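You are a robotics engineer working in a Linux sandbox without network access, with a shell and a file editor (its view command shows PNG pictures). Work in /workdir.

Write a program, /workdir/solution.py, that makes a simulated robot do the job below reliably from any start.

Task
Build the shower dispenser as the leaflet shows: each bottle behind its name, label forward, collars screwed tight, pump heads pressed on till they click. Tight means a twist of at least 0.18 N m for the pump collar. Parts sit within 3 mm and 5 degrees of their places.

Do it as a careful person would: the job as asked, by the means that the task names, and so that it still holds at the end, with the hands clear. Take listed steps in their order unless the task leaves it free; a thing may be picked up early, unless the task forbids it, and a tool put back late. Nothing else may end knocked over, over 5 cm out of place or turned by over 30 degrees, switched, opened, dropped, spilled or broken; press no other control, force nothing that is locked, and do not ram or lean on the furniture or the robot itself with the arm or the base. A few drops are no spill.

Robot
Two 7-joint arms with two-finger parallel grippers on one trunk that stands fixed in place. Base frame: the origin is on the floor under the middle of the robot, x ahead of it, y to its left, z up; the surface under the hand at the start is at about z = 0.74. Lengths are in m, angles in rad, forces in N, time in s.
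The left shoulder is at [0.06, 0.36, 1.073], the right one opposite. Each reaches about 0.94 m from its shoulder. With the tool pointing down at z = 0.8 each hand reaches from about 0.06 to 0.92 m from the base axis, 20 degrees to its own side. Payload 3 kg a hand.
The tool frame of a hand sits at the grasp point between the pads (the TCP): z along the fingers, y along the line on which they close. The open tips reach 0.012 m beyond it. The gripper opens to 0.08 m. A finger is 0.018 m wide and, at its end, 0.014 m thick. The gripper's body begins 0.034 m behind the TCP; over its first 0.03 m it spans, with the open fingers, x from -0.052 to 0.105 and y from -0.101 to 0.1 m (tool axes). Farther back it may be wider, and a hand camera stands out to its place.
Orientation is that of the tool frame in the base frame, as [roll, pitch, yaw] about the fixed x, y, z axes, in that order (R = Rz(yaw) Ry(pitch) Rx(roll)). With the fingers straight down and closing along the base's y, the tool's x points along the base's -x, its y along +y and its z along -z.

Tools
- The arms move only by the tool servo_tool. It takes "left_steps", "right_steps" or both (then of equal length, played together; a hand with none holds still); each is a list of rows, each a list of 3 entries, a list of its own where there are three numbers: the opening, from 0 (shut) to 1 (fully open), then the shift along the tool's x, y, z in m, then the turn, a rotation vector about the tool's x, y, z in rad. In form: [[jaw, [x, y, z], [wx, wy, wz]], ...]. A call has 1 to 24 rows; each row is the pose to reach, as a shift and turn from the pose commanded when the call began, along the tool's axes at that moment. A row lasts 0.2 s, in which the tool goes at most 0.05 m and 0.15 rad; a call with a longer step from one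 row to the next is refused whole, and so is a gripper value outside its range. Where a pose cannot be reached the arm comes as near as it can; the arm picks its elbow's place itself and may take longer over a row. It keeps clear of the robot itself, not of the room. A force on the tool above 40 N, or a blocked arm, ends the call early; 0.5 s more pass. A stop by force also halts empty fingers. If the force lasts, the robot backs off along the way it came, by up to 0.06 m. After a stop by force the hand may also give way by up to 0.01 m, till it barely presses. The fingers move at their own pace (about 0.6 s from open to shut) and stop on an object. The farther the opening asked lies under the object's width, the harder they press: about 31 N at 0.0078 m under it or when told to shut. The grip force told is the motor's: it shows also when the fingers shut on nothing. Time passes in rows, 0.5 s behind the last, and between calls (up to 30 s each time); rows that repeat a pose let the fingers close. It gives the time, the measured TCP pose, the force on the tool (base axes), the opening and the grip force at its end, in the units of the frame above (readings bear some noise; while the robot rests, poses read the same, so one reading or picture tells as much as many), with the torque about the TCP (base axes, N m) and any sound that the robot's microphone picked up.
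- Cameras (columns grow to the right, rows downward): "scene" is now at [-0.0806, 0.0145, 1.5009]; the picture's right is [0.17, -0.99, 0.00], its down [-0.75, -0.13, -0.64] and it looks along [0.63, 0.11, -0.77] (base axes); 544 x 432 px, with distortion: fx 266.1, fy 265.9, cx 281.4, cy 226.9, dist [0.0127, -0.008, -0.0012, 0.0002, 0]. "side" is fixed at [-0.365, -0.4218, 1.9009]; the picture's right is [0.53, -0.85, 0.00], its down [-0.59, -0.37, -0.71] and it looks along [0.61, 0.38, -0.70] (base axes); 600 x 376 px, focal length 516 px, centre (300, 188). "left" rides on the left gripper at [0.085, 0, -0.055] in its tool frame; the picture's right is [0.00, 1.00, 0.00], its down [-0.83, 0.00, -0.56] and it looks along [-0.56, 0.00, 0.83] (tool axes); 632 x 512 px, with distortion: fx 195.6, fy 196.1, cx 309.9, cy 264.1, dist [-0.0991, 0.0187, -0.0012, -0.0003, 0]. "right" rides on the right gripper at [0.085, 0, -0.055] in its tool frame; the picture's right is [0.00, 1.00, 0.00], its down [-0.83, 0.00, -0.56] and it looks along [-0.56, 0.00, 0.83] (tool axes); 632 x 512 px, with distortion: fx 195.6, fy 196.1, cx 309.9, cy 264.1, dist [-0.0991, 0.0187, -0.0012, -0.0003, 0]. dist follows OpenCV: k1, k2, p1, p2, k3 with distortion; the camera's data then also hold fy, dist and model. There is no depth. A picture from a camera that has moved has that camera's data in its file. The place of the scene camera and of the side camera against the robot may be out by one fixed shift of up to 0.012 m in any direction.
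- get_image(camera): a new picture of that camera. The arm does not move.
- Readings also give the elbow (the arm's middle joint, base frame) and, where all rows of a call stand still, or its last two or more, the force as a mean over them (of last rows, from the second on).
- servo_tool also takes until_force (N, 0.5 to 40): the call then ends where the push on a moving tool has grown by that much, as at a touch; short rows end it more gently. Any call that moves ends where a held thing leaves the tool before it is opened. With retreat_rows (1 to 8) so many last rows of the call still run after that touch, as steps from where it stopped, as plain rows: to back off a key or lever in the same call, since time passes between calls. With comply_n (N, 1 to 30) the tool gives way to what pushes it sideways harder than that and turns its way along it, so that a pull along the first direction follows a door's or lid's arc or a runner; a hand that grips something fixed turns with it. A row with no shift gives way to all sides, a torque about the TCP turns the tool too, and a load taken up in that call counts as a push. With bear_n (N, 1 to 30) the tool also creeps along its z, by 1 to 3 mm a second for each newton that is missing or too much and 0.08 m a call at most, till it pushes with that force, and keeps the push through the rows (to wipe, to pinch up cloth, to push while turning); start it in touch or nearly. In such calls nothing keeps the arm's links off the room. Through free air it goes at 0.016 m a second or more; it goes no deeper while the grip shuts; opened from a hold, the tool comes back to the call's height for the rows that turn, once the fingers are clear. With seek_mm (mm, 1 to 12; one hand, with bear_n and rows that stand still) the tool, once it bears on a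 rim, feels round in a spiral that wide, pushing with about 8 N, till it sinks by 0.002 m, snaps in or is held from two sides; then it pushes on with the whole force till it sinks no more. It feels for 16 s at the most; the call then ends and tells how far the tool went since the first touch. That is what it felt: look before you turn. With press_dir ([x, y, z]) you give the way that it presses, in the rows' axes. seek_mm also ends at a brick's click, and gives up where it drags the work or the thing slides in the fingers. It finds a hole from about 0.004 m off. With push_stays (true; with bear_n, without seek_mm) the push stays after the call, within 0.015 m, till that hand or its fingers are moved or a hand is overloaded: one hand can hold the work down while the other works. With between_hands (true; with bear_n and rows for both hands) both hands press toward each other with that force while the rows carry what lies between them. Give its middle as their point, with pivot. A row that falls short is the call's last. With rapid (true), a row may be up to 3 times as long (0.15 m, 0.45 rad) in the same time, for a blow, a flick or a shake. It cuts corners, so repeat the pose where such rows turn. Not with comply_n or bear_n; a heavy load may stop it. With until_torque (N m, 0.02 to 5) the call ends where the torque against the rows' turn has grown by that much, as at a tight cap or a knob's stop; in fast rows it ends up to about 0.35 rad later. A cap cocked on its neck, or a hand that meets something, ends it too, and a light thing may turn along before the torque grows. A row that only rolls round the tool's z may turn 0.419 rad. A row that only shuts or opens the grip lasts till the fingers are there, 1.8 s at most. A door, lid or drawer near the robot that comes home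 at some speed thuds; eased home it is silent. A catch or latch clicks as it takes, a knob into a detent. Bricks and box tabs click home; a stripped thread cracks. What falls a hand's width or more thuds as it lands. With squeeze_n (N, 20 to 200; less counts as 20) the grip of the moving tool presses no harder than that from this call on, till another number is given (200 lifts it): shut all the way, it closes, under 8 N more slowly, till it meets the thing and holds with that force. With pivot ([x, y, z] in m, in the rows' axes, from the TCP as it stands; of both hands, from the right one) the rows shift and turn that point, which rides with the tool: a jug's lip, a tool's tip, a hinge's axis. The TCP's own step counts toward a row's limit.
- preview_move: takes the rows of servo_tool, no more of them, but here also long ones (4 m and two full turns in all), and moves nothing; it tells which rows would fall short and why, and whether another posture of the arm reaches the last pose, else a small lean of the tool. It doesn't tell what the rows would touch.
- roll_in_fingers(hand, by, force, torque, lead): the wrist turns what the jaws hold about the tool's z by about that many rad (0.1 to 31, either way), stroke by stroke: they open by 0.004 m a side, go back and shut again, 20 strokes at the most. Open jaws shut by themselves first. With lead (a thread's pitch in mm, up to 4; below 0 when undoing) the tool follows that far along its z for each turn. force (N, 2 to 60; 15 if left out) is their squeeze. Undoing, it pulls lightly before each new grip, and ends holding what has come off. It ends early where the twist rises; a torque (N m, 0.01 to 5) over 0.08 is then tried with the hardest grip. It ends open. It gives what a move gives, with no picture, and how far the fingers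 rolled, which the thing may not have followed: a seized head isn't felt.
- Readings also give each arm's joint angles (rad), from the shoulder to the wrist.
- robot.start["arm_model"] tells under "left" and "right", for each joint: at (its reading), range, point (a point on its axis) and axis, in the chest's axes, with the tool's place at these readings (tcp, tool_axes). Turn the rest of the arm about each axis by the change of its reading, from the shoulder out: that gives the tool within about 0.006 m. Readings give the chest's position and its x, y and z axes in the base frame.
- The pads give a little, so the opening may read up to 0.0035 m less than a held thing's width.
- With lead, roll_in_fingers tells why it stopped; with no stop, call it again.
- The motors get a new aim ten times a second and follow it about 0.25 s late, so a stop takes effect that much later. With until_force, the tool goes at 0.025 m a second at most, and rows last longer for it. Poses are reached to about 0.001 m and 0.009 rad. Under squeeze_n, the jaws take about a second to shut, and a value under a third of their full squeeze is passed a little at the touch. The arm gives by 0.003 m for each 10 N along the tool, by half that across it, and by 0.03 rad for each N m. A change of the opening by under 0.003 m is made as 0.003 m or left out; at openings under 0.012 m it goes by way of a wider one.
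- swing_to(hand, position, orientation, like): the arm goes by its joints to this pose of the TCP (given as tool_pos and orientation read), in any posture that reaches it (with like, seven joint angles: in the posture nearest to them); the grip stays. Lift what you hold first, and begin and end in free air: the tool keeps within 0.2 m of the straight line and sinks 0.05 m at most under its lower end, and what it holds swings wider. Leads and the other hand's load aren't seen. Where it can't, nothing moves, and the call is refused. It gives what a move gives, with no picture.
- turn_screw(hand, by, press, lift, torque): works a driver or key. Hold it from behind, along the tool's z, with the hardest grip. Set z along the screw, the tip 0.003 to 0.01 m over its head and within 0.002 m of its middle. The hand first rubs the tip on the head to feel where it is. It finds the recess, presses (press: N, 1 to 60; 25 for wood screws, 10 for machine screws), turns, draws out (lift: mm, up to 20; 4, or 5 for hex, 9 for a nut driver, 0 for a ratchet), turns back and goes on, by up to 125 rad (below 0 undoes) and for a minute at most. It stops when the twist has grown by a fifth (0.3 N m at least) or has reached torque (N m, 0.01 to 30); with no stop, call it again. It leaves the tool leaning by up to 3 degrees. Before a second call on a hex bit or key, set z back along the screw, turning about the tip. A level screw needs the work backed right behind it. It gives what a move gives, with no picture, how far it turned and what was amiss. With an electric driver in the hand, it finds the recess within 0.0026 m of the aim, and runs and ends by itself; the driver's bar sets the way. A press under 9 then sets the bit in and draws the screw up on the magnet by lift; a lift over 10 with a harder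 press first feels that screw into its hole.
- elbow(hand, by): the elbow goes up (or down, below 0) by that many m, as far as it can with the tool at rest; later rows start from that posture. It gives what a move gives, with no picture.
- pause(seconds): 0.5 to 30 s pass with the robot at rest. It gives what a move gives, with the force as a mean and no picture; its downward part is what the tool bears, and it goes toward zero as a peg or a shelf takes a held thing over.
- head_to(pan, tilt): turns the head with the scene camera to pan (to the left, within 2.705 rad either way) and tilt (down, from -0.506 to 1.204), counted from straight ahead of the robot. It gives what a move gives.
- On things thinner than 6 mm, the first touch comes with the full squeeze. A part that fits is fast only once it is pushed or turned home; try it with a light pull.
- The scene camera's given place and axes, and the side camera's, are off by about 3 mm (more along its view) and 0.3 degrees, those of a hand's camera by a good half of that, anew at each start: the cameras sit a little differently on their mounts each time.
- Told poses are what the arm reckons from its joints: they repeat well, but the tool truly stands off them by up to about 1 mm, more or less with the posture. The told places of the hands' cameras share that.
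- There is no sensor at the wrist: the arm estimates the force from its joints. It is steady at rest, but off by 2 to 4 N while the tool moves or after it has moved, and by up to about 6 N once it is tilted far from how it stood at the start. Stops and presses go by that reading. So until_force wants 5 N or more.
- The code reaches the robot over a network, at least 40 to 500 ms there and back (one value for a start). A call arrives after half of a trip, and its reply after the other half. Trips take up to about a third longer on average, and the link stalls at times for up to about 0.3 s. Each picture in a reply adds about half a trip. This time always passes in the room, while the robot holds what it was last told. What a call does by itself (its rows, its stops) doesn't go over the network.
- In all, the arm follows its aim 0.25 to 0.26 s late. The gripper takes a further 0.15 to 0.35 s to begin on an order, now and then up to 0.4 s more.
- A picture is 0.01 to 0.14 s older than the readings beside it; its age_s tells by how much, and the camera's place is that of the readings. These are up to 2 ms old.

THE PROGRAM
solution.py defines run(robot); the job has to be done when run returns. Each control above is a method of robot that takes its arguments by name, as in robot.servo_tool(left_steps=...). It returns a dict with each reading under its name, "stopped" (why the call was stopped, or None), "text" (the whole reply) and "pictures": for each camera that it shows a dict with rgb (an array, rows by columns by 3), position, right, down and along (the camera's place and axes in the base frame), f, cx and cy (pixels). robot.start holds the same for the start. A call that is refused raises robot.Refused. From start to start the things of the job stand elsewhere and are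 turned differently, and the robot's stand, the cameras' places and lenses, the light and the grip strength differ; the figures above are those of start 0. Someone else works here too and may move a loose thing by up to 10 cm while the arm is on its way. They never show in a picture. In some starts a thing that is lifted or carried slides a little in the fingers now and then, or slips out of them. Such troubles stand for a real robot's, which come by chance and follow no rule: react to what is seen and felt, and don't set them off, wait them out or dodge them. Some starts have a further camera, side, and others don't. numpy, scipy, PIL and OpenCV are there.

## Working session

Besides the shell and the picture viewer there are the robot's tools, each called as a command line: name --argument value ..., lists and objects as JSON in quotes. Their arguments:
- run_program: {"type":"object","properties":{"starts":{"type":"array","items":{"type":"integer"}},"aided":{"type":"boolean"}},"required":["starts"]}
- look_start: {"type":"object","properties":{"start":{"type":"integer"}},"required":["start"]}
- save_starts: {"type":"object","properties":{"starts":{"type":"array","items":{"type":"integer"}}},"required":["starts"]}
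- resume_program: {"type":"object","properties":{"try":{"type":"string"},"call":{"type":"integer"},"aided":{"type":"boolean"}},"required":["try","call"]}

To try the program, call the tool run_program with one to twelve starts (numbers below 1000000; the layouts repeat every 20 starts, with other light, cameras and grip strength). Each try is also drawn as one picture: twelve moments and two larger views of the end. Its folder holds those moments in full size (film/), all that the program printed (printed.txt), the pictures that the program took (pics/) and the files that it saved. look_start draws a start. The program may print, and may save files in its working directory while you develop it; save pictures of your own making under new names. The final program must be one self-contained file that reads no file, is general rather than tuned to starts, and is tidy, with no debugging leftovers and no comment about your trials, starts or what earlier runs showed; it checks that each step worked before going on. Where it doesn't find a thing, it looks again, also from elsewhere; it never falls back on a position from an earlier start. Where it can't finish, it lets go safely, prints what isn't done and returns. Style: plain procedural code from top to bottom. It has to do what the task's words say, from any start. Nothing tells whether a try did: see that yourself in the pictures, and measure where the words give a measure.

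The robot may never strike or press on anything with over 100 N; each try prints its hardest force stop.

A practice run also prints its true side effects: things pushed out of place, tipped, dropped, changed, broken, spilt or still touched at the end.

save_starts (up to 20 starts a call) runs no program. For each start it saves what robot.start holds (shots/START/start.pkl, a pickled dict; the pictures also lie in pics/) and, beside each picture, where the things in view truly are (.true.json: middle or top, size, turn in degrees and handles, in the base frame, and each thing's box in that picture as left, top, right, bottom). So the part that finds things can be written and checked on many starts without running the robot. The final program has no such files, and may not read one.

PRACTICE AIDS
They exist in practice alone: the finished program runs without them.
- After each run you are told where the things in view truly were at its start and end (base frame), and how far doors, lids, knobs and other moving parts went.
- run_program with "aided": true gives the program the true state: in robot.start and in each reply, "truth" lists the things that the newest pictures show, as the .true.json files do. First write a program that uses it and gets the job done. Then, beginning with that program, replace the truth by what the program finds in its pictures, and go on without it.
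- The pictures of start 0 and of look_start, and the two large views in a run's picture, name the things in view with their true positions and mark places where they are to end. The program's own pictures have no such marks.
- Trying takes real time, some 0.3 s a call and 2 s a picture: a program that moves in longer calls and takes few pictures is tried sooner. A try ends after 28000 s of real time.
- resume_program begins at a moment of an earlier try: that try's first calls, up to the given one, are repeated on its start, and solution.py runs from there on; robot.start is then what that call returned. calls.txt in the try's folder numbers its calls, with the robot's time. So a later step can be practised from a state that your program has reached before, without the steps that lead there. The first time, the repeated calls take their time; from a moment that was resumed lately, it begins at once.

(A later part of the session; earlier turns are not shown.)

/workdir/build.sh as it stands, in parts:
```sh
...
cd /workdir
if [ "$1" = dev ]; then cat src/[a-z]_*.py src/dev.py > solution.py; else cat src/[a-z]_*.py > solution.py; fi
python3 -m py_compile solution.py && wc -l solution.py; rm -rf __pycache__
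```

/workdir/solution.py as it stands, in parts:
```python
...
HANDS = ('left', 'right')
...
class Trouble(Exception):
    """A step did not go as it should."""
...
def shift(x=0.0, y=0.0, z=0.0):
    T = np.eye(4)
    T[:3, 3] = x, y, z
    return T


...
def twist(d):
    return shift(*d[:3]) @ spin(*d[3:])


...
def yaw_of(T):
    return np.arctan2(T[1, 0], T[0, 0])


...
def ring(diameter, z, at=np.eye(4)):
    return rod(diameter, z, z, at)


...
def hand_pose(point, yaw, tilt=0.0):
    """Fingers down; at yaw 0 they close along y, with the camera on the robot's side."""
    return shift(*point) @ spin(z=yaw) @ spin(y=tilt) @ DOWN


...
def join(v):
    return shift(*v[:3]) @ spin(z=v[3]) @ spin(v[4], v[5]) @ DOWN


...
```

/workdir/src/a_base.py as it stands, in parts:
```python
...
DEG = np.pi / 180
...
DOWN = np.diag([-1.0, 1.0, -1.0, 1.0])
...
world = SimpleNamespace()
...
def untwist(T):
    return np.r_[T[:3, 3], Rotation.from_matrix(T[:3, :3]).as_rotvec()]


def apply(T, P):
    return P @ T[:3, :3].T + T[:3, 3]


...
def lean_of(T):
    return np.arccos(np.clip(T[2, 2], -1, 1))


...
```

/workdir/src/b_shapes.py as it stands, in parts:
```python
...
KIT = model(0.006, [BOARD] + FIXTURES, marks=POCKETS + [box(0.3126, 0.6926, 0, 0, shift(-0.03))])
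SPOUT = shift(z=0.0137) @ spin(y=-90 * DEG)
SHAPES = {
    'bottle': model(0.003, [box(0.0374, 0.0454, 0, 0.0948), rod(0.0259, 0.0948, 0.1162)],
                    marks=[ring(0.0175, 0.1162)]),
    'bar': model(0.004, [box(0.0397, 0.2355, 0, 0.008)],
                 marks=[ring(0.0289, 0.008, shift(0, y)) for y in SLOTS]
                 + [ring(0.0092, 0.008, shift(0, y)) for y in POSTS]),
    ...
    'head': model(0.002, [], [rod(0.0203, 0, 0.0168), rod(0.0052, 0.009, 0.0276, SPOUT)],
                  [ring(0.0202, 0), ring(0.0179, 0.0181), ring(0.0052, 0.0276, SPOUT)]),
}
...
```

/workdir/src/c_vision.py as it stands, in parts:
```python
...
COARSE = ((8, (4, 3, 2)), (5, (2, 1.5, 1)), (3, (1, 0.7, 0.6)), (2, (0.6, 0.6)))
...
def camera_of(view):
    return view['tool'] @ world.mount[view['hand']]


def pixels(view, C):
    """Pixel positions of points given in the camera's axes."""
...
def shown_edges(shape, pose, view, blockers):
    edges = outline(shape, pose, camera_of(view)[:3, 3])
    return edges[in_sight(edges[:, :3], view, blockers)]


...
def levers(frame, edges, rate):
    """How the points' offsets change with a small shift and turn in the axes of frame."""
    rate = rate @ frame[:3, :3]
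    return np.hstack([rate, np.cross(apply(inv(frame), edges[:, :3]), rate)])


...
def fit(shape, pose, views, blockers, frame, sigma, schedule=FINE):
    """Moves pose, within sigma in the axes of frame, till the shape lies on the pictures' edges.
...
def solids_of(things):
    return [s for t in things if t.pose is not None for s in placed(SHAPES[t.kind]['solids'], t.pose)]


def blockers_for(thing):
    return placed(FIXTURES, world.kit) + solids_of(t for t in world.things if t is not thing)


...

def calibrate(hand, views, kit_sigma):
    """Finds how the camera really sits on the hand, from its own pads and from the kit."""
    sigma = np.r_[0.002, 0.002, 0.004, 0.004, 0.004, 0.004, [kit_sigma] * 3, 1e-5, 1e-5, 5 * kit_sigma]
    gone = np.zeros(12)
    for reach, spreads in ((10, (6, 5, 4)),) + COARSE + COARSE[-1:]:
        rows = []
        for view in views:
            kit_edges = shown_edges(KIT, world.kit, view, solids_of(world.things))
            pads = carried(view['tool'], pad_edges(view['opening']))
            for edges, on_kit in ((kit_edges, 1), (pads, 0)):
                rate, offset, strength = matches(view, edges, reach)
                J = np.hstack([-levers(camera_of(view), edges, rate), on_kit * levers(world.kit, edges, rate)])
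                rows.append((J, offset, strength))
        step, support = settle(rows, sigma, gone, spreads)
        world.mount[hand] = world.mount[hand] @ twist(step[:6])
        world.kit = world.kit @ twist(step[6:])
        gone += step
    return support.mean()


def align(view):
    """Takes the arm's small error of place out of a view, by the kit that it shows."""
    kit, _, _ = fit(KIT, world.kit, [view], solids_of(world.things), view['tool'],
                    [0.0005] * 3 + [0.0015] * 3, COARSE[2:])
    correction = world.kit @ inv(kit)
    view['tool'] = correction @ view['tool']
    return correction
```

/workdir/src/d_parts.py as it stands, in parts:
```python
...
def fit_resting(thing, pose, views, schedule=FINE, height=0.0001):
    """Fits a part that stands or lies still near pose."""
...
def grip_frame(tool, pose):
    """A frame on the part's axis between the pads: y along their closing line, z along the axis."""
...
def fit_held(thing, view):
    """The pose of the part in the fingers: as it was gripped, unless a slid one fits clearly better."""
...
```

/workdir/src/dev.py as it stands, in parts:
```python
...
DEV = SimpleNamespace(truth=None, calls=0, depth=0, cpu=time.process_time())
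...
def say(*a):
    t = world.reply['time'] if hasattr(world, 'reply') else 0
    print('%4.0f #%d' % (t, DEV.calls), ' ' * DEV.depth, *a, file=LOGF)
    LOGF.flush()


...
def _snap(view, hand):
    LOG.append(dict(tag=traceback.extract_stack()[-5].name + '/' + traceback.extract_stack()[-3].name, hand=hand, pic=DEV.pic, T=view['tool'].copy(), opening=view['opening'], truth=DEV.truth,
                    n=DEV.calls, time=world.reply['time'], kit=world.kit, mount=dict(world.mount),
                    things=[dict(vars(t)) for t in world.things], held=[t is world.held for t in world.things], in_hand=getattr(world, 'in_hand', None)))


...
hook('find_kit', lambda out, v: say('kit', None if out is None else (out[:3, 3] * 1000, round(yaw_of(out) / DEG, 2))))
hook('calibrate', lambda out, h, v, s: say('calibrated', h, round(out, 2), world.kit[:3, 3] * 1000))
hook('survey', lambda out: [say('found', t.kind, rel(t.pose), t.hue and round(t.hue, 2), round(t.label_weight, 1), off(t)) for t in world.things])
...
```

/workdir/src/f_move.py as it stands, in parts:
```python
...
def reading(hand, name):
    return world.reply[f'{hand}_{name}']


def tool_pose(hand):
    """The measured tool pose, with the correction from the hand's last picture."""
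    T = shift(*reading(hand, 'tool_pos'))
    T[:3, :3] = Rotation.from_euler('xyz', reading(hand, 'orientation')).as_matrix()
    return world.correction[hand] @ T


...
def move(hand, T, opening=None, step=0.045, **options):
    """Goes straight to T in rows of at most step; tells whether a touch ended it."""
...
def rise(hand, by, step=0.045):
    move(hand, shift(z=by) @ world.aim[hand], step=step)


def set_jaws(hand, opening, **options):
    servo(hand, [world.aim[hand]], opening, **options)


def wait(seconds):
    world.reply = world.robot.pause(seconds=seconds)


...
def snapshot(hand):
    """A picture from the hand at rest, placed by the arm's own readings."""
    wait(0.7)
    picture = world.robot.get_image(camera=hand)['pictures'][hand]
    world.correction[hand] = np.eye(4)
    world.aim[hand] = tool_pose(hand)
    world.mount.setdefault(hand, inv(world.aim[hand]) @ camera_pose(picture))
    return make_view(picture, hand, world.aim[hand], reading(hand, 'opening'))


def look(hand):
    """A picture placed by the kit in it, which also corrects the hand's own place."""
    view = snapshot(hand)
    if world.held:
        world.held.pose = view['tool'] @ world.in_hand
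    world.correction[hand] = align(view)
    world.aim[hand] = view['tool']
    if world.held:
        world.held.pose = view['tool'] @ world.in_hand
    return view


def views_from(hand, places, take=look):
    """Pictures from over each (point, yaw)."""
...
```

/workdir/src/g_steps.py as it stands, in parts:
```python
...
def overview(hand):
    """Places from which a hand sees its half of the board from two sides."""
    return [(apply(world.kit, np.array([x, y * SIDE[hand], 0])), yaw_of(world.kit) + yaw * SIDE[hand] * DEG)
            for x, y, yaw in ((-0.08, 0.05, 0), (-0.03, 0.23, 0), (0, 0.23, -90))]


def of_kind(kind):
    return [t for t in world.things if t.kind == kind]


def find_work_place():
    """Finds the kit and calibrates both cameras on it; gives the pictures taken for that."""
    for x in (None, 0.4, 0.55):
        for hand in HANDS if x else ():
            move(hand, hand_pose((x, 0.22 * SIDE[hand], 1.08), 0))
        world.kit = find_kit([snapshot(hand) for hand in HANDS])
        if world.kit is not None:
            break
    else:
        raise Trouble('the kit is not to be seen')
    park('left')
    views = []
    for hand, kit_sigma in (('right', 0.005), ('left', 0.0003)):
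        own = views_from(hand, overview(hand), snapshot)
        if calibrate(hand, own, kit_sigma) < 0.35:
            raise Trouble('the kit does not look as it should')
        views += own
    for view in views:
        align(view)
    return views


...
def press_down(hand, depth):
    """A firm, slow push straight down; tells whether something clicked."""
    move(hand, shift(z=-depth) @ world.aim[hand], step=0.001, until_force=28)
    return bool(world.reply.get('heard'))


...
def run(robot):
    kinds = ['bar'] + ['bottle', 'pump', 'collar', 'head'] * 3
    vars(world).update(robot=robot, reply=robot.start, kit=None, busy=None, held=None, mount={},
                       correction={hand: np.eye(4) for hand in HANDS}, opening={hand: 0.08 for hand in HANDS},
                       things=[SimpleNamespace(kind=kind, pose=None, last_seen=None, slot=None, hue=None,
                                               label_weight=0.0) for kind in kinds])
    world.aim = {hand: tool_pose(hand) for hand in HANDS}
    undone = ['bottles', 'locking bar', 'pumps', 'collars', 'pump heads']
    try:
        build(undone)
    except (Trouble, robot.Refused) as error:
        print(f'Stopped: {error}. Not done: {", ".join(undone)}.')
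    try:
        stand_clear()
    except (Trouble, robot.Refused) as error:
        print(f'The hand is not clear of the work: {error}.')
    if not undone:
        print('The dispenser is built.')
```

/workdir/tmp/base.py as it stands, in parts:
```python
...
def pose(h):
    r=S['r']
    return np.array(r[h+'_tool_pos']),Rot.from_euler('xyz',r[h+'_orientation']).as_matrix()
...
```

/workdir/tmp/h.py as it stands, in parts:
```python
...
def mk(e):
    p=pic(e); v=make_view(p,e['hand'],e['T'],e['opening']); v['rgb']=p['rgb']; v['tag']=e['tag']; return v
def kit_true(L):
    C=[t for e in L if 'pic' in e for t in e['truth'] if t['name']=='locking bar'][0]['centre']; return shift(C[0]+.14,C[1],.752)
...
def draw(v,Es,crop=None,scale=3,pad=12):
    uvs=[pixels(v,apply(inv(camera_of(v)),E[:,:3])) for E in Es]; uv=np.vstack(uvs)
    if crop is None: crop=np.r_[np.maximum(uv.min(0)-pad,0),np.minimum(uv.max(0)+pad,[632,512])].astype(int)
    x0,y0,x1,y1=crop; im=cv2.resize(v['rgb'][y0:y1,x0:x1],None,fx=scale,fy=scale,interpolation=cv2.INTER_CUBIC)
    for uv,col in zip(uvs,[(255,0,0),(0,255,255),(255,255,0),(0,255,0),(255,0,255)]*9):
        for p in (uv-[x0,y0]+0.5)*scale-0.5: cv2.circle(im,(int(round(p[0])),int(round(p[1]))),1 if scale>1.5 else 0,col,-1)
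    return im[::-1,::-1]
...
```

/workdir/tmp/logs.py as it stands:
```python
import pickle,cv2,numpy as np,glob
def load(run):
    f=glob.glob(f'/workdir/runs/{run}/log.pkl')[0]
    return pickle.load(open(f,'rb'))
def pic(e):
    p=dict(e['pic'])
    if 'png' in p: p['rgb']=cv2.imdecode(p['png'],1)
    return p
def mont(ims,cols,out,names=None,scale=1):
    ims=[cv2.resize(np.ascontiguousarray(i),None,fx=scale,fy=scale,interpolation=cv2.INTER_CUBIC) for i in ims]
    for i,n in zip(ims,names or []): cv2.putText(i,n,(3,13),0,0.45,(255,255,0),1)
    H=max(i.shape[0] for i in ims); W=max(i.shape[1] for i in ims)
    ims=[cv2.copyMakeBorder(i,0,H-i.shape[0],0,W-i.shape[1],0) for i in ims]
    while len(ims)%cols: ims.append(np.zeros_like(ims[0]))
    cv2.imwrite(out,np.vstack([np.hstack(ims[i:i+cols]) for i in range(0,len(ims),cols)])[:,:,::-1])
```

```bash
cd /workdir/tmp; cat >> h.py <<'EOF'
def restore(e):
    """world as it was at a logged picture; gives the view (aligned)"""
    world.kit=e['kit']; world.mount=dict(e['mount']); world.things=[SimpleNamespace(**t) for t in e['things']]
    world.held=next((t for t,h in zip(world.things,e['held']) if h),None); world.in_hand=e['in_hand']; world.busy=e['hand']
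    v=mk(e)
    if world.held: world.held.pose=v['tool']@world.in_hand
    if world.kit is not None: align(v)
    if world.held: world.held.pose=v['tool']@world.in_hand
    return v
def at(L,n): return next(e for e in L if 'pic' in e and e['n']==n)
EOF
cat > q.py <<'EOF'
from h import *
L=load('014_start2')
ims=[]
for n in (485,488,497,503,516):
    v=restore(at(L,n)); t=world.held or min(of_kind('head'),key=lambda t:norm(t.pose[:3,3]-v['tool'][:3,3]))
    shape=SHAPES['head']; B=blockers_for(t)
    if world.held:
        g=fit(shape,t.pose,[v],B,grip_frame(v['tool'],t.pose),[0.0004,0.0002,0.0002,0.006,0.006,0.05]); s=fit_held(t,v)
        print(g[1:],fit(shape,s,[v],B,s,[1e-5]*6)[1:])
    else:
        g=fit_resting(t,t.pose,[v]); s=g[0]; print(n,g[1:])
    E=[shown_edges(shape,g[0],v,B),shown_edges(shape,s,v,B)]
    uv=pixels(v,apply(inv(camera_of(v)),E[0][:,:3])).mean(0).astype(int); crop=[uv[0]-40,uv[1]-40,uv[0]+40,uv[1]+40]
    ims+=[draw(v,E,crop,4)]
    v2=dict(v); v2['rgb']=np.uint8(255*(v['rgb']/255.)**0.55); ims+=[draw(v2,[E[0][:1]],crop,4)]
mont(ims,4,'a.png')
EOF
python3 q.py
```

```text
485 (np.float64(0.7321440758944521), 0.9883720930232558)
488 (np.float64(0.4798231147151899), 1.0)
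497 (np.float64(0.5476549781201758), 1.0)
(np.float64(0.6306908077938973), 0.8409090909090909) (np.float64(0.7383849306693596), 0.8409090909090909)
516 (np.float64(0.505332394173037), 1.0)
```

View /workdir/tmp/a.png

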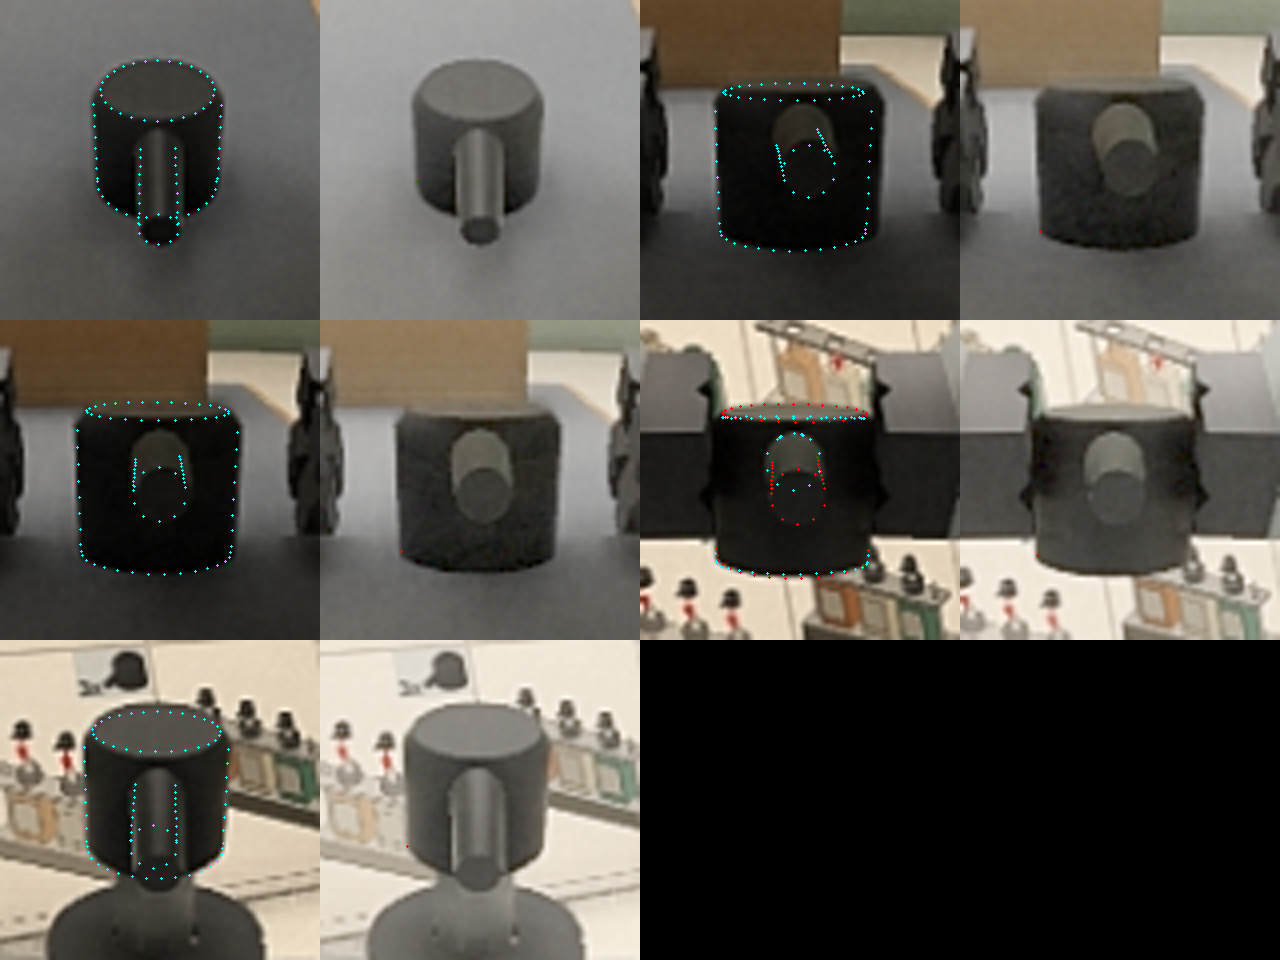

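```bash
cd /workdir/tmp; cat > q.py <<'EOF'
from h import *
for run in ('014_start2','014_start1'):
  L=load(run)
  for e in [e for e in L if 'pic' in e][8::3]:
    v=restore(e); T0=e['T']
    d=(v['tool']-T0)[:3,3]*1000; r=untwist(v['tool']@inv(T0))[3:]*1000
    v2=mk(e); K=kit_true(L); k,sup,_=fit(KIT,world.kit,[v2],solids_of(world.things),v2['tool'],[0.005]*3+[0.0015]*3,COARSE[1:]); c=world.kit@inv(k)
    print(e['n'],e['hand'][0],'tilt%3.0f'%(lean_of(T0@DOWN)/DEG),d,r,'free',((c@T0)-T0)[:3,3]*1000,'%.2f'%sup)
EOF
python3 q.py
```

```text
29 l tilt 10 [ 0.21 -0.14  0.22] [-0.33 -0.7   0.19] free [ 0.27 -0.27  0.34] 0.53
41 l tilt 10 [-0.51 -0.47 -0.21] [-0.64 -2.41  0.66] free [-0.6  -0.53 -0.21] 0.53
53 l tilt  0 [-0.23 -0.01 -0.28] [-0.78 -1.99  0.67] free [-0.24 -0.01 -0.3 ] 0.60
68 l tilt  0 [-0.13 -0.47  0.08] [-0.39 -0.98  1.69] free [-0.17 -0.51  0.1 ] 0.59
80 l tilt  0 [ 0.19 -0.1  -0.28] [-1.43 -0.77  0.89] free [ 0.3  -0.12 -0.31] 0.54
93 l tilt  1 [ 0.04 -0.52 -0.69] [-0.82 -0.45  0.62] free [ 0.01 -0.72 -0.83] 0.57
106 l tilt  0 [ 0.41 -0.17 -0.11] [-0.87 -0.88  0.86] free [ 0.68 -0.23 -0.19] 0.57
121 r tilt 25 [-0.69 -0.03 -0.47] [-1.63 -1.17  2.63] free [-0.89 -0.1  -1.54] 0.74
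136 r tilt 25 [-0.3   0.28 -0.68] [-2.42 -0.67  3.16] free [-1.05 -0.03 -1.64] 0.65
149 r tilt 15 [-0.81 -0.27 -1.05] [-1.36  0.49  2.  ] free [-1.03 -0.33 -1.17] 0.70
162 r tilt  5 [-0.84 -0.5  -1.35] [ 0.07 -0.95  3.44] free [-0.85 -0.62 -1.49] 0.77
174 r tilt  5 [-0.91  0.27 -0.94] [0.57 0.78 1.44] free [-1.17  0.34 -0.96] 0.72
189 r tilt  0 [-0.5   0.41 -0.64] [-1.    1.2   2.05] free [-0.67  0.52 -0.68] 0.68
199 r tilt 20 [-0.15 -0.24 -1.  ] [ 0.02 -0.06 -1.35] free [ 3.94 -0.35 -2.18] 0.55
214 r tilt 20 [-0.39  0.24 -0.23] [-3.08 -0.09  4.82] free [-1.06 -0.02 -0.79] 0.65
231 r tilt 34 [ 0.01  0.31 -0.14] [-3.03 -0.1   4.78] free [-0.29  0.37 -0.17] 0.59
317 r tilt 10 [-0.56  0.31 -1.09] [-0.63  1.99 -0.01] free [-0.97 -0.09 -1.39] 0.67
329 r tilt 10 [-1.21  0.15 -1.2 ] [ 0.24 -0.04  1.79] free [-1.37  0.22 -1.25] 0.71
392 l tilt  0 [-0.53 -0.2  -0.5 ] [-1.69 -1.5  -0.27] free [-0.56 -0.22 -0.53] 0.54
407 r tilt 10 [-0.63 -0.12 -1.2 ] [-0.33  1.9   1.24] free [-0.69 -0.12 -1.25] 0.70
420 r tilt  0 [-0.43 -0.05 -1.28] [-0.65 -1.15  2.59] free [-0.46 -0.07 -1.34] 0.70
488 r tilt 25 [-0.08 -0.37  0.11] [1.66 4.65 1.59] free [ 0.04  0.38 -1.26] 0.55
503 r tilt 25 [ 0.11  0.54 -1.27] [0.31 2.47 1.3 ] free [-0.11  0.56 -1.41] 0.53
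516 r tilt 33 [ 0.48  0.35 -0.91] [-1.04  3.28  1.05] free [ 0.23  0.36 -1.31] 0.50
529 r tilt 15 [ 0.08 -0.12 -1.05] [-0.18  1.3  -0.04] free [-0.48  0.01 -1.21] 0.58
543 r tilt  5 [-0.51  0.17 -1.2 ] [-0.48  0.94 -0.52] free [-0.99  0.31 -1.24] 0.53
555 r tilt  5 [-0.17  0.16 -1.31] [1.05 0.51 1.94] free [-0.8   0.48 -1.37] 0.62
29 l tilt  0 [ 0.   -0.15  0.19] [-0.9   0.59 -0.54] free [-0.   -0.17  0.25] 0.61
41 l tilt  0 [0.42 0.25 0.09] [0.31 0.25 0.83] free [0.57 0.4  0.03] 0.55
53 l tilt  0 [ 0.42 -0.02 -0.02] [-0.37  1.9   0.12] free [ 0.46 -0.02 -0.05] 0.62
66 l tilt  0 [ 0.19 -0.21 -0.14] [ 1.22  1.73 -0.56] free [ 0.25 -0.26 -0.17] 0.55
78 l tilt  0 [ 0.49  0.08 -0.15] [0.37 0.93 0.16] free [ 0.68  0.09 -0.2 ] 0.57
90 l tilt  0 [-0.13 -0.02 -0.16] [-0.76  0.76 -0.46] free [-0.19 -0.01 -0.2 ] 0.56
102 l tilt  0 [ 0.25 -0.02  0.3 ] [ 0.86  0.69 -0.25] free [ 0.28 -0.03  0.3 ] 0.64
117 r tilt  0 [ 0.2  -0.23 -0.1 ] [1.04 0.3  0.79] free [ 0.18 -1.47 -0.19] 0.62
133 r tilt  0 [ 0.13 -0.91  0.01] [ 0.48 -0.16 -0.41] free [ 0.27 -1.06 -0.01] 0.68
146 r tilt 10 [ 0.17 -0.76 -0.3 ] [-1.3  -0.59 -0.47] free [ 0.26 -1.01 -0.33] 0.63
159 r tilt  0 [-0.01 -0.75 -0.21] [-0.49 -0.46  0.3 ] free [-0.   -0.87 -0.22] 0.67
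171 r tilt  0 [ 0.16 -0.79 -0.13] [-0.62 -0.68  1.62] free [ 0.26 -0.92 -0.16] 0.70
184 r tilt  0 [ 0.37 -1.13 -0.25] [-0.98 -0.83  0.83] free [ 0.42 -1.16 -0.3 ] 0.68
199 r tilt  0 [ 0.13 -0.61 -0.28] [-1.08 -0.14  0.5 ] free [ 0.2  -0.69 -0.33] 0.65
212 r tilt 10 [ 0.08 -0.78 -0.2 ] [-1.01 -1.19  1.08] free [ 0.09 -0.97 -0.19] 0.71
227 l tilt  0 [ 0.31 -0.03 -0.  ] [-1.09  1.27  0.06] free [ 0.38 -0.03 -0.01] 0.63
289 r tilt  5 [ 0.34 -0.75  0.06] [ 0.88  1.89 -1.67] free [ 1.9  -1.49 -0.66] 0.78
304 r tilt  5 [ 0.04 -0.56 -0.2 ] [-1.65 -1.69 -0.65] free [ 0.07 -0.62 -0.24] 0.66
372 r tilt 10 [-0.07 -1.06 -0.38] [-1.42 -0.61 -0.53] free [ 0.04 -1.24 -0.43] 0.66
384 r tilt 10 [ 0.39 -1.25 -0.33] [-0.62 -0.31 -0.71] free [ 0.58 -1.36 -0.41] 0.67
454 r tilt  0 [ 0.16 -0.85 -0.14] [-0.41 -0.85 -0.94] free [ 0.21 -0.91 -0.15] 0.72
468 r tilt 10 [ 0.39 -0.48 -0.08] [-1.02  0.86  1.14] free [ 0.58 -0.51 -0.1 ] 0.57
482 r tilt  0 [ 0.02 -0.2  -0.44] [-3.82  1.13  0.07] free [ 0.02 -0.22 -0.48] 0.58
494 r tilt  0 [ 0.   -0.63 -0.4 ] [-1.74  0.64  1.66] free [ 0.   -0.73 -0.49] 0.58
508 r tilt  0 [-0.53 -0.68  0.29] [ 0.85 -0.93  0.56] free [-0.48 -0.91 -0.08] 0.57
524 r tilt  0 [-0.18 -0.41 -0.27] [-1.18  0.22  0.07] free [-0.2  -0.46 -0.28] 0.65
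```

```bash
cd /workdir; sed -n '1,3p;514,519p' runs/014_start2/calls.txt | cut -c1-160; cat tmp/t11.py | head -60; ls runs/014_start2 | head
```

```text
1 1.4 s pause
2 1.6 s get_image
3 3.2 s pause
514 865.3 s servo_tool
515 866.8 s pause
516 867.1 s get_image
517 869.8 s servo_tool
518 871.1 s servo_tool
519 872.6 s pause
from h import *
MOUNT=pickle.load(open('mount.pkl','rb'))
def colours(P,view): return sample(view['smooth'],pixels(view,apply(inv(camera_of(view)),P))[None])[0]
R={}; ims=[]
for s in (28,29,31,32,33,34,35,37,40):
    L=load(f'013_start{s}'); K=world.kit=kit_true(L); world.mount=MOUNT[s]; first=True
    for e in L:
        if e.get('tag') not in('survey','survey b','bottle hover','bottle left','survey s'): continue
        world.things=true_things(e['truth']); v=mk(e); align(v); eye=camera_of(v)[:3,3]
        if first:
            first=False; out=[]
            for y in SLOTS[::-1]:
                P=apply(K,grid([-.0312],y+span(.024,.002),np.arange(.009,.022,.002))); c=np.log(np.median(colours(P,v),0)+1); out.append(c[0]-c[1])
            print(s,'plates',np.array(out))
            if s in(33,35): ims.append(draw(v,[apply(K,grid([-.0312],np.add.outer(SLOTS,[-.024,.024]).ravel(),[.009,.021]))],scale=5))
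        if e['tag']=='survey s' and s==33 and len(ims)<3: ims.append(draw(v,[outline(model(.002,[box(.056,.006,0,.008,shift(-.14,y)) for y in(-.032,.032)]),K,eye)],scale=5))
        for t in world.things:
            if t.kind!='bottle': continue
            t.pose,su,_=fit(SHAPES['bottle'],t.pose,[v],blockers_for(t),t.pose,[.001,.001,.0002,1e-4,1e-4,.02])
            for side in(-1,1):
                to=apply(inv(t.pose),eye)-[side*.019,0,.058]; cs=side*to[0]/norm(to)
                if cs<.1: continue
                P=apply(t.pose,grid([side*.019],span(.014,.002),np.arange(.022,.0881,.002)))
                m=in_sight(P,v,blockers_for(t)).reshape(15,-1)
                if m.mean()<.6: continue
                c=np.log(colours(P,v)+10).reshape(15,-1,3); n=m.sum(0); prof=(c*m[...,None]).sum(0)/np.maximum(n,1)[:,None]
                ok=n>=8; d=norm(prof[4:]-2*prof[2:-2]+prof[:-4],axis=1); ok=ok[4:]&ok[2:-2]&ok[:-4]
                if ok.sum()<15: continue
                R.setdefault((t.name.split()[1],side,'steep' if cs<.25 else 'good'),[]).append(d[ok].mean())
for k in sorted(R): print(k,len(R[k]),np.percentile(R[k],[0,5,25,50,75,95,100]).round(3)*100)
mont(ims,2,'a.png')
calls.txt
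film
film.png
log.pkl
log.txt
pics
printed.txt
solution.py
```

```bash
cd /workdir; python3 - <<'EOF'
import re
def sub(f,a,b):
    s=open(f).read(); assert s.count(a)==1,(f,a,s.count(a)); open(f,'w').write(s.replace(a,b))
sub('src/b_shapes.py',"ring(0.0179, 0.0181), ring(0.0052, 0.0276, SPOUT)]","ring(0.0179, 0.0181), ring(0.0052, 0.0103, SPOUT), ring(0.0052, 0.0276, SPOUT)]")
sub('src/c_vision.py','''def calibrate(hand, views, kit_sigma):
    """Finds how the camera really sits on the hand, from its own pads and from the kit."""
    sigma = np.r_[0.002, 0.002, 0.004, 0.004, 0.004, 0.004, [kit_sigma] * 3, 1e-5, 1e-5, 5 * kit_sigma]
    gone = np.zeros(12)
''','''def calibrate(hand, views, kit_sigma):
    """Finds how the camera really sits on the hand, from its own pads and from the kit.
    Gives the kit's pose as this arm reckons it."""
    sigma = np.r_[0.002, 0.002, 0.004, 0.004, 0.004, 0.004, [kit_sigma] * 3, 1e-5, 1e-5, 5 * kit_sigma]
    kit, gone = world.kit, np.zeros(12)
''')
sub('src/c_vision.py',"shown_edges(KIT, world.kit, view, solids_of(world.things))\n            pads","shown_edges(KIT, kit, view, [])\n            pads")
sub('src/c_vision.py',"on_kit * levers(world.kit, edges, rate)","on_kit * levers(kit, edges, rate)")
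sub('src/c_vision.py',"""        world.kit = world.kit @ twist(step[6:])
        gone += step
    return support.mean()
""","""        kit = kit @ twist(step[6:])
        gone += step
    if support.mean() < 0.35:
        raise Trouble('the kit does not look as it should')
    return kit
""")
sub('src/f_move.py','''    """A picture from the hand at rest, placed by the arm's own readings."""
    wait(0.7)
    picture = world.robot.get_image(camera=hand)['pictures'][hand]
    world.correction[hand] = np.eye(4)
''','''    """A picture from the hand at rest, placed by the arm's readings."""
    wait(0.7)
    picture = world.robot.get_image(camera=hand)['pictures'][hand]
''')
sub('src/f_move.py','''    view = snapshot(hand)
    if world.held:
        world.held.pose = view['tool'] @ world.in_hand
    world.correction[hand] = align(view)
''','''    world.correction[hand] = world.bias[hand]
    view = snapshot(hand)
    if world.held:
        world.held.pose = view['tool'] @ world.in_hand
    world.correction[hand] = align(view) @ world.bias[hand]
''')
sub('src/g_steps.py','''    for hand, kit_sigma in (('right', 0.005), ('left', 0.0003)):
        own = views_from(hand, overview(hand), snapshot)
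        if calibrate(hand, own, kit_sigma) < 0.35:
            raise Trouble('the kit does not look as it should')
        views += own
    for view in views:
        align(view)
''','''    for hand, kit_sigma in (('right', 0.005), ('left', 0.001)):
        own = views_from(hand, overview(hand), snapshot)
        kit = calibrate(hand, own, kit_sigma)
        if not views:
            world.kit = kit
        world.bias[hand] = world.kit @ inv(kit)
        views += own
    for view in views:
        view['tool'] = world.bias[view['hand']] @ view['tool']
        align(view)
''')
sub('src/g_steps.py',"held=None, mount={},","held=None, mount={}, bias={},")
sub('src/dev.py',"say('calibrated', h, round(out, 2), world.kit[:3, 3] * 1000)","say('calibrated', h, out[:3, 3] * 1000, round(yaw_of(out) / DEG, 2))")
sub('src/dev.py',"mount=dict(world.mount),","mount=dict(world.mount), bias=dict(world.bias), origin=getattr(world, 'origin', None),")
EOF
cat > tmp/resume.py <<'EOF'
"""resume.py RUN CALL experiment.py : builds a solution.py that restores the world at that call and runs experiment(robot)"""
import sys,base64,glob
sys.path.insert(0,'/workdir/tmp')
from logs import *
run,n,exp=sys.argv[1],int(sys.argv[2]),sys.argv[3]
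L=load(run); P=[e for e in L if 'pic' in e]
e=[e for e in P if e['n']<=n][-1]; nxt=([x for x in P if x['n']>n] or [e])[0]
def plain(x):
    if isinstance(x,np.ndarray): return ('A',x.tolist())
    if isinstance(x,dict): return {k:plain(v) for k,v in x.items()}
    if isinstance(x,list): return [plain(v) for v in x]
    if isinstance(x,np.generic): return x.item()
    return x
S=plain({k:e.get(k) for k in('kit','mount','bias','things','held','in_hand','hand','origin')})
src=''.join(open(f).read() for f in sorted(glob.glob('/workdir/src/[a-z]_*.py')))+open('/workdir/src/dev.py').read()
src+='''
STATE=%r
def unplain(x):
    if isinstance(x,tuple): return np.array(x[1])
    if isinstance(x,dict): return {k:unplain(v) for k,v in x.items()}
    if isinstance(x,list): return [unplain(v) for v in x]
    return x
def _run(robot):
    S=unplain(STATE); DEV.calls=%d
    r=robot.pause(seconds=0.5)
    things=[SimpleNamespace(**t) for t in S['things']]
    bias=S['bias'] or {h:np.eye(4) for h in HANDS}
    vars(world).update(robot=robot,reply=r,kit=S['kit'],busy=S['hand'],mount=S['mount'],bias=bias,correction=dict(bias),things=things,in_hand=S['in_hand'],origin=S['origin'],
        held=next((t for t,h in zip(things,S['held']) if h),None),opening={h:0 if r[h+'_grip_force']>5 else r[h+'_opening'] for h in HANDS})
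    world.aim={h:tool_pose(h) for h in HANDS}
    experiment(robot)
'''%(S,n)+open(exp).read()
open('/workdir/solution.py','w').write(src)
EOF
cat > tmp/e1.py <<'EOF'
def tilt_now(h):
    look(h); say('TRUTH',[(t['centre'],t['yaw'],t['tilt'],t['foot_top_z']) for t in DEV.truth if t['name']=='pump head' and t['centre'][2]>0.8])
def experiment(robot):
    h='right'; head=max(of_kind('head'),key=lambda t:t.pose[2,3])
    tilt_now(h)
    for dx in (0,0):
        touch=hand_pose(apply(head.pose,np.array([dx,0,0.03])),0,15*DEG)
        move(h,shift(z=0.03)@touch,0); move(h,shift(z=0.006)@touch)
        press_down(h,0.023); wait(0.5); say(reading(h,'contact_force'))
        rise(h,0.04); set_jaws(h,0.05); tilt_now(h)
EOF
python3 tmp/resume.py 014_start2 516 tmp/e1.py
```

```text
(no output)
```

resume_program --try "014_start2" --call 516 --aided true

```text
start 2: the program ran to its end; ended at 894 s after 19 calls; force stops 0; side effects: none; picture: runs/015_start2/film.png
truly, at the start (base frame, m): locking bar middle [0.62, 0.05, 0.764], turned -90.0 degrees; square shampoo bottle middle [0.72, 0.3, 0.81], turned -90.0 degrees; dispenser pump middle [0.82, -0.13, 0.808], turned -90.0 degrees; square conditioner bottle middle [0.82, 0.23, 0.81], turned -90.0 degrees; dispenser pump middle [0.82, -0.19, 0.808], turned -90.0 degrees; square shower gel bottle middle [0.832, 0.355, 0.81], turned 2.0 degrees; dispenser pump middle [0.82, -0.25, 0.808], turned -90.0 degrees; pump collar middle [0.73, -0.125, 0.759], turned -90.0 degrees; pump head middle [0.636, -0.125, 0.761], turned -90.0 degrees; pump collar middle [0.739, -0.184, 0.759], turned -84.0 degrees; pump head middle [0.636, -0.191, 0.761], turned -90.0 degrees; pump collar middle [0.739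, -0.274, 0.759], turned -63.0 degrees; pump head middle [0.636, -0.257, 0.761], turned -90.0 degrees; letter box lock of flat 6 middle [0.492, -0.56, 1.115], turned to 0.0 degrees (shut 0.0, open 90.0); letter flap of flat 8 middle [0.592, -0.546, 1.04], turned to -0.0 degrees (shut 0.0, open 80.0); letter box door of flat 6 middle [0.592, -0.546, 1.132], turned to 0.0 degrees (shut 0.0, open 88.0)
truly, at the end (base frame, m): locking bar middle [0.76, 0.05, 0.858], turned -91.0 degrees; square shampoo bottle middle [0.761, 0.119, 0.817], turned -91.0 degrees; dispenser pump middle [0.761, 0.119, 0.851], turned -95.0 degrees; square conditioner bottle middle [0.759, 0.05, 0.817], turned -92.0 degrees; dispenser pump middle [0.759, 0.05, 0.851], turned -91.0 degrees; square shower gel bottle middle [0.759, -0.018, 0.817], turned -91.0 degrees; dispenser pump middle [0.759, -0.018, 0.851], turned -101.0 degrees; pump collar middle [0.759, -0.018, 0.873], turned -95.0 degrees; pump head middle [0.636, -0.125, 0.761], turned -90.0 degrees; pump collar middle [0.759, 0.05, 0.873], turned -51.0 degrees; pump head middle [0.636, -0.191, 0.761], turned -90.0 degrees; pump collar middle [0.761, 0.119, 0.873], turned -69.0 degrees; pump head middle [0.752, 0.119, 0.904], turned -89.0 degrees; dispenser caddy middle [0.759, 0.05, 0.817], turned -91.0 degrees; grey work board middle [0.73, 0.05, 0.786], turned -90.0 degrees; shower dispenser leaflet middle [1.092, 0.133, 0.873], turned -71.0 degrees
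truly, parts that move: letter box lock of flat 6 turns from 0 (shut) to 90 (open) degrees: 0 at the start, 0 to 0 on the way, 0 at the end; letter flap of flat 8 turns from 0 (shut) to 80 (open) degrees: -0 at the start, -0 to -0 on the way, -0 at the end; letter box door of flat 6 turns from 0 (shut) to 88 (open) degrees: 0 at the start, 0 to 0 on the way, 0 at the end; letter box door of flat 7 turns from 0 (shut) to 88 (open) degrees: 0 at the start, 0 to 0 on the way, 0 at the end; letter box door of flat 8 turns from 0 (shut) to 88 (open) degrees: 0 at the start, 0 to 0 on the way, 0 at the end; letter box lock of flat 8 turns from 0 (shut) to 90 (open) degrees: 0 at the start, 0 to 0 on the way, 0 at the end
```

```bash
cd /workdir; cat runs/015_start2/log.txt | cut -c1-200
```

```text
 870 #519  TRUTH [([0.752, 0.119, 0.904], -89.0, 8, [0.892, 0.915])]
 876 #522  pressed False [0.8, -2.5, 1.1] (2.1 69.6 156.3 y180 l165.0)
 877 #523  [0.8, -2.5, 1.1]
 881 #527  TRUTH [([0.752, 0.119, 0.904], -89.0, 8, [0.892, 0.915])]
 888 #530  pressed False [0.1, -0.7, 0.1] (2.1 69.6 156.3 y180 l165.0)
 889 #531  [0.2, -0.9, 0.2]
 893 #535  TRUTH [([0.752, 0.119, 0.904], -89.0, 8, [0.892, 0.915])]
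 893 #535  END cpu 1
```

```bash
cd /workdir/tmp; cat > q.py <<'EOF'
from logs import *
for e in load('015_start2'):
    if 'call' in e and e['call']!='get_image': r=e['r']; print(e['n'],e['call'],e['kw'],r['time'],r['right_tool_pos'],r['right_opening'],r['right_grip_force'],r['right_contact_force'],r['stopped'])
EOF
python3 q.py; ls ../runs/015_start2/film
```

```text
517 pause {'seconds': 0.5} 868.5 [0.7569, 0.1187, 0.9459] 0.0301 0.0 [-0.4, -2.0, 1.0] None
518 pause {'seconds': 0.7} 869.9 [0.7569, 0.1187, 0.9459] 0.0301 0.0 [-0.2, -2.0, 1.0] None
520 servo_tool {} 871.9 [0.7569, 0.1173, 0.9494] 0.0 28.4 [0.8, -1.2, 0.0] None
521 servo_tool {} 872.9 [0.7576, 0.1172, 0.9468] 0.0 28.2 [0.1, -1.7, 0.6] None
522 servo_tool {'until_force': 28} 875.6 [0.7589, 0.1159, 0.9393] 0.0 28.5 [0.8, -2.5, 1.1] None
523 pause {'seconds': 0.5} 876.9 [0.7589, 0.1159, 0.9394] 0.0 28.6 [0.8, -2.5, 1.1] None
524 servo_tool {} 878.3 [0.7396, 0.1153, 0.9737] 0.0 28.3 [-0.6, -1.2, 0.8] None
525 servo_tool {} 879.8 [0.7396, 0.1154, 0.9739] 0.0496 0.1 [-0.6, -1.2, 0.4] None
526 pause {'seconds': 0.7} 881.3 [0.7396, 0.1154, 0.9739] 0.0496 0.0 [-0.5, -1.3, 0.4] None
528 servo_tool {} 883.4 [0.7424, 0.1163, 0.9717] 0.0 28.9 [0.9, -0.3, 0.3] None
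529 servo_tool {} 884.3 [0.7436, 0.1155, 0.9665] 0.0 29.3 [0.1, -1.9, -0.1] None
530 servo_tool {'until_force': 28} 887.7 [0.7465, 0.1142, 0.9561] 0.0 28.4 [0.1, -0.7, 0.1] None
531 pause {'seconds': 0.5} 889.0 [0.7464, 0.1142, 0.9561] 0.0 28.5 [0.2, -0.9, 0.2] None
532 servo_tool {} 890.3 [0.729, 0.1132, 0.9914] 0.0 29.0 [-0.3, -2.6, 0.1] None
533 servo_tool {} 891.8 [0.7289, 0.1137, 0.9917] 0.0499 0.1 [-0.4, -2.9, -0.1] None
534 pause {'seconds': 0.7} 893.3 [0.7289, 0.1137, 0.9918] 0.0499 0.1 [-0.4, -2.9, -0.1] None
00_0s.png
01_37s.png
02_84s.png
03_124s.png
04_154s.png
05_215s.png
06_265s.png
07_375s.png
08_467s.png
09_654s.png
10_767s.png
11_894s.png
```

View /workdir/runs/015_start2/film.png

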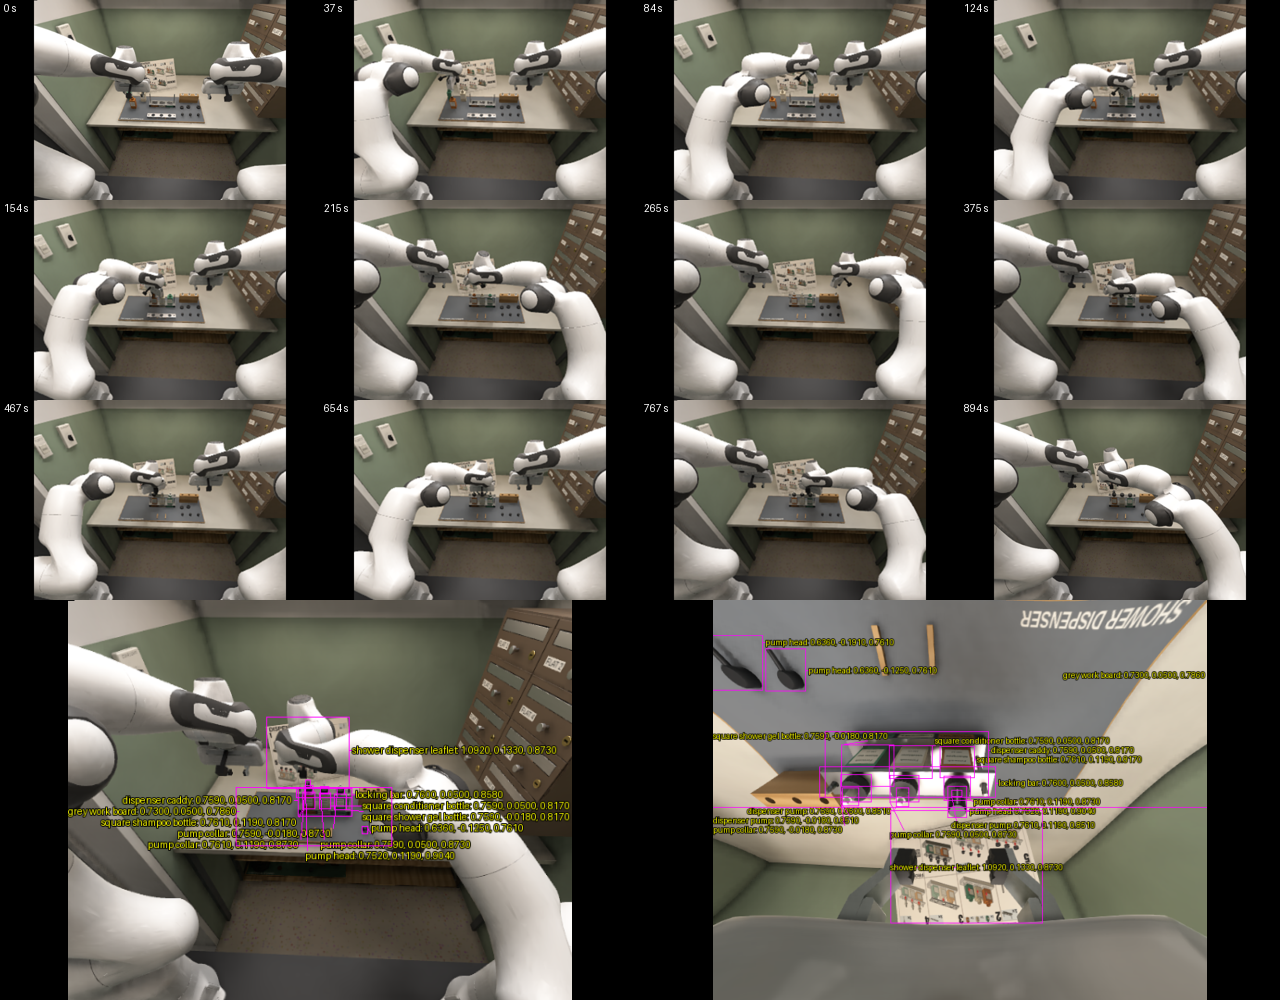

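```bash
cd /workdir/tmp; cat > q.py <<'EOF'
from logs import *
import collections,os
for run in ['015_start2','014_start2','014_start1']+[os.path.basename(os.path.dirname(f)) for f in sorted(glob.glob('/workdir/runs/013*/log.pkl'))]:
    L=load(run); c=collections.Counter(); seq=[]
    for e in L:
        if 'pic' in e:
            for t in e['truth']:
                if 'letter' not in t['name'] and not any(k in t['name'] for k in('bottle','pump','bar')): c[t['name']]+=1
                if 'caddy' in t['name'] and (not seq or seq[-1][1:]!=(t['centre'],t['yaw'])): seq.append((e['time'],t['centre'],t['yaw']))
    bar=[]
    for e in L:
        if 'pic' in e:
            for t in e['truth']:
                if t['name']=='locking bar' and abs(t['centre'][2]-.858)<.001 and (not bar or bar[-1][1:]!=(t['centre'][:2],t['yaw'])): bar.append((e['time'],t['centre'][:2],t['yaw']))
    print(run,dict(c),seq,bar[:1],bar[-1:])
EOF
python3 q.py; python3 - <<'EOF'
import json,glob,collections
c=collections.Counter()
for f in glob.glob('/workdir/shots/*/pics/*.true.json'):
    tj=json.load(open(f)); tj=tj if isinstance(tj,list) else tj[[k for k in tj if isinstance(tj[k],list)][0]]
    for t in tj: c[t['name']]+=1
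print(c)
EOF
```

```text
015_start2 {'dispenser caddy': 3, 'grey work board': 3, 'shower dispenser leaflet': 3} [(869.9, [0.759, 0.05, 0.817], -91.0)] [(869.9, [0.76, 0.05], -91.0)] [(869.9, [0.76, 0.05], -91.0)]
014_start2 {'dispenser caddy': 82, 'grey work board': 80, 'shower dispenser leaflet': 42} [(12.4, [0.76, 0.05, 0.817], -90.0), (813.1, [0.759, 0.05, 0.817], -91.0)] [(189.3, [0.76, 0.05], -90.0)] [(866.8, [0.76, 0.05], -91.0)]
014_start1 {'dispenser caddy': 80, 'grey work board': 77, 'shower dispenser leaflet': 40} [(11.2, [0.61, 0.15, 0.817], -90.0)] [(196.3, [0.61, 0.15], -90.0)] [(706.5, [0.61, 0.15], -90.0)]
013_start28 {'dispenser caddy': 104, 'grey work board': 100, 'shower dispenser leaflet': 85} [(4.5, [0.66, 0.0, 0.817], -90.0)] [(121.0, [0.661, 0.0], -90.0)] [(560.4, [0.66, 0.0], -90.0)]
013_start29 {'dispenser caddy': 105, 'grey work board': 100, 'shower dispenser leaflet': 64} [(4.9, [0.56, -0.05, 0.817], -90.0), (471.0, [0.559, -0.05, 0.817], -91.0)] [(124.7, [0.56, -0.051], -90.0)] [(632.5, [0.559, -0.05], -91.0)]
013_start30 {'dispenser caddy': 24, 'grey work board': 18} [(5.2, [0.66, 0.15, 0.817], -90.0)] [] []
013_start31 {'dispenser caddy': 109, 'grey work board': 105, 'shower dispenser leaflet': 61} [(4.8, [0.66, 0.1, 0.817], -90.0), (655.0, [0.66, 0.1, 0.817], -91.0)] [(133.5, [0.661, 0.1], -90.0)] [(719.4, [0.66, 0.1], -91.0)]
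013_start32 {'dispenser caddy': 106, 'grey work board': 101, 'shower dispenser leaflet': 80} [(6.2, [0.61, 0.05, 0.817], -90.0), (534.4, [0.609, 0.05, 0.817], -91.0), (644.9, [0.61, 0.05, 0.817], -91.0)] [(154.6, [0.61, 0.051], -90.0)] [(751.3, [0.61, 0.05], -91.0)]
013_start33 {'dispenser caddy': 108, 'grey work board': 102, 'shower dispenser leaflet': 64} [(5.9, [0.71, 0.05, 0.817], -90.0), (663.3, [0.71, 0.05, 0.817], -91.0)] [(142.3, [0.71, 0.05], -90.0)] [(764.0, [0.709, 0.049], -90.0)]
013_start34 {'dispenser caddy': 86, 'grey work board': 81, 'shower dispenser leaflet': 50} [(4.5, [0.61, 0.05, 0.817], -90.0)] [(153.1, [0.611, 0.05], -90.0)] [(542.8, [0.61, 0.051], -90.0)]
013_start35 {'dispenser caddy': 106, 'grey work board': 101, 'shower dispenser leaflet': 82} [(4.6, [0.66, 0.05, 0.817], -90.0)] [(167.5, [0.66, 0.05], -90.0)] [(760.6, [0.66, 0.05], -91.0)]
013_start37 {'dispenser caddy': 106, 'grey work board': 101, 'shower dispenser leaflet': 57} [(4.4, [0.61, 0.0, 0.817], -90.0), (487.8, [0.61, 0.0, 0.817], -91.0)] [(124.6, [0.61, 0.0], -90.0)] [(714.7, [0.61, 0.0], -91.0)]
013_start38 {'dispenser caddy': 13, 'grey work board': 8, 'shower dispenser leaflet': 5} [(5.2, [0.61, -0.05, 0.817], -90.0)] [] []
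013_start40 {'dispenser caddy': 106, 'grey work board': 102, 'shower dispenser leaflet': 74} [(6.3, [0.56, 0.1, 0.817], -90.0)] [(142.5, [0.56, 0.1], -90.0)] [(722.8, [0.559, 0.099], -91.0)]
013_start44 {'dispenser caddy': 110, 'grey work board': 106, 'shower dispenser leaflet': 71} [(5.3, [0.76, 0.0, 0.817], -90.0), (553.7, [0.76, 0.0, 0.817], -91.0)] [(161.2, [0.76, 0.0], -90.0)] [(756.7, [0.76, 0.0], -91.0)]
Counter({'dispenser pump': 186, 'pump collar': 186, 'pump head': 186, 'locking bar': 62, 'square shampoo bottle': 62, 'square conditioner bottle': 62, 'square shower gel bottle': 62, 'letter flap of flat 8': 46, 'letter box door of flat 8': 43, 'letter box door of flat 6': 37, 'letter box lock of flat 7': 22, 'letter flap of flat 7': 10, 'letter box door of flat 7': 10, 'dispenser caddy': 6, 'letter box lock of flat 5': 6, 'letter box lock of flat 6': 3, 'letter box lock of flat 8': 3})
```

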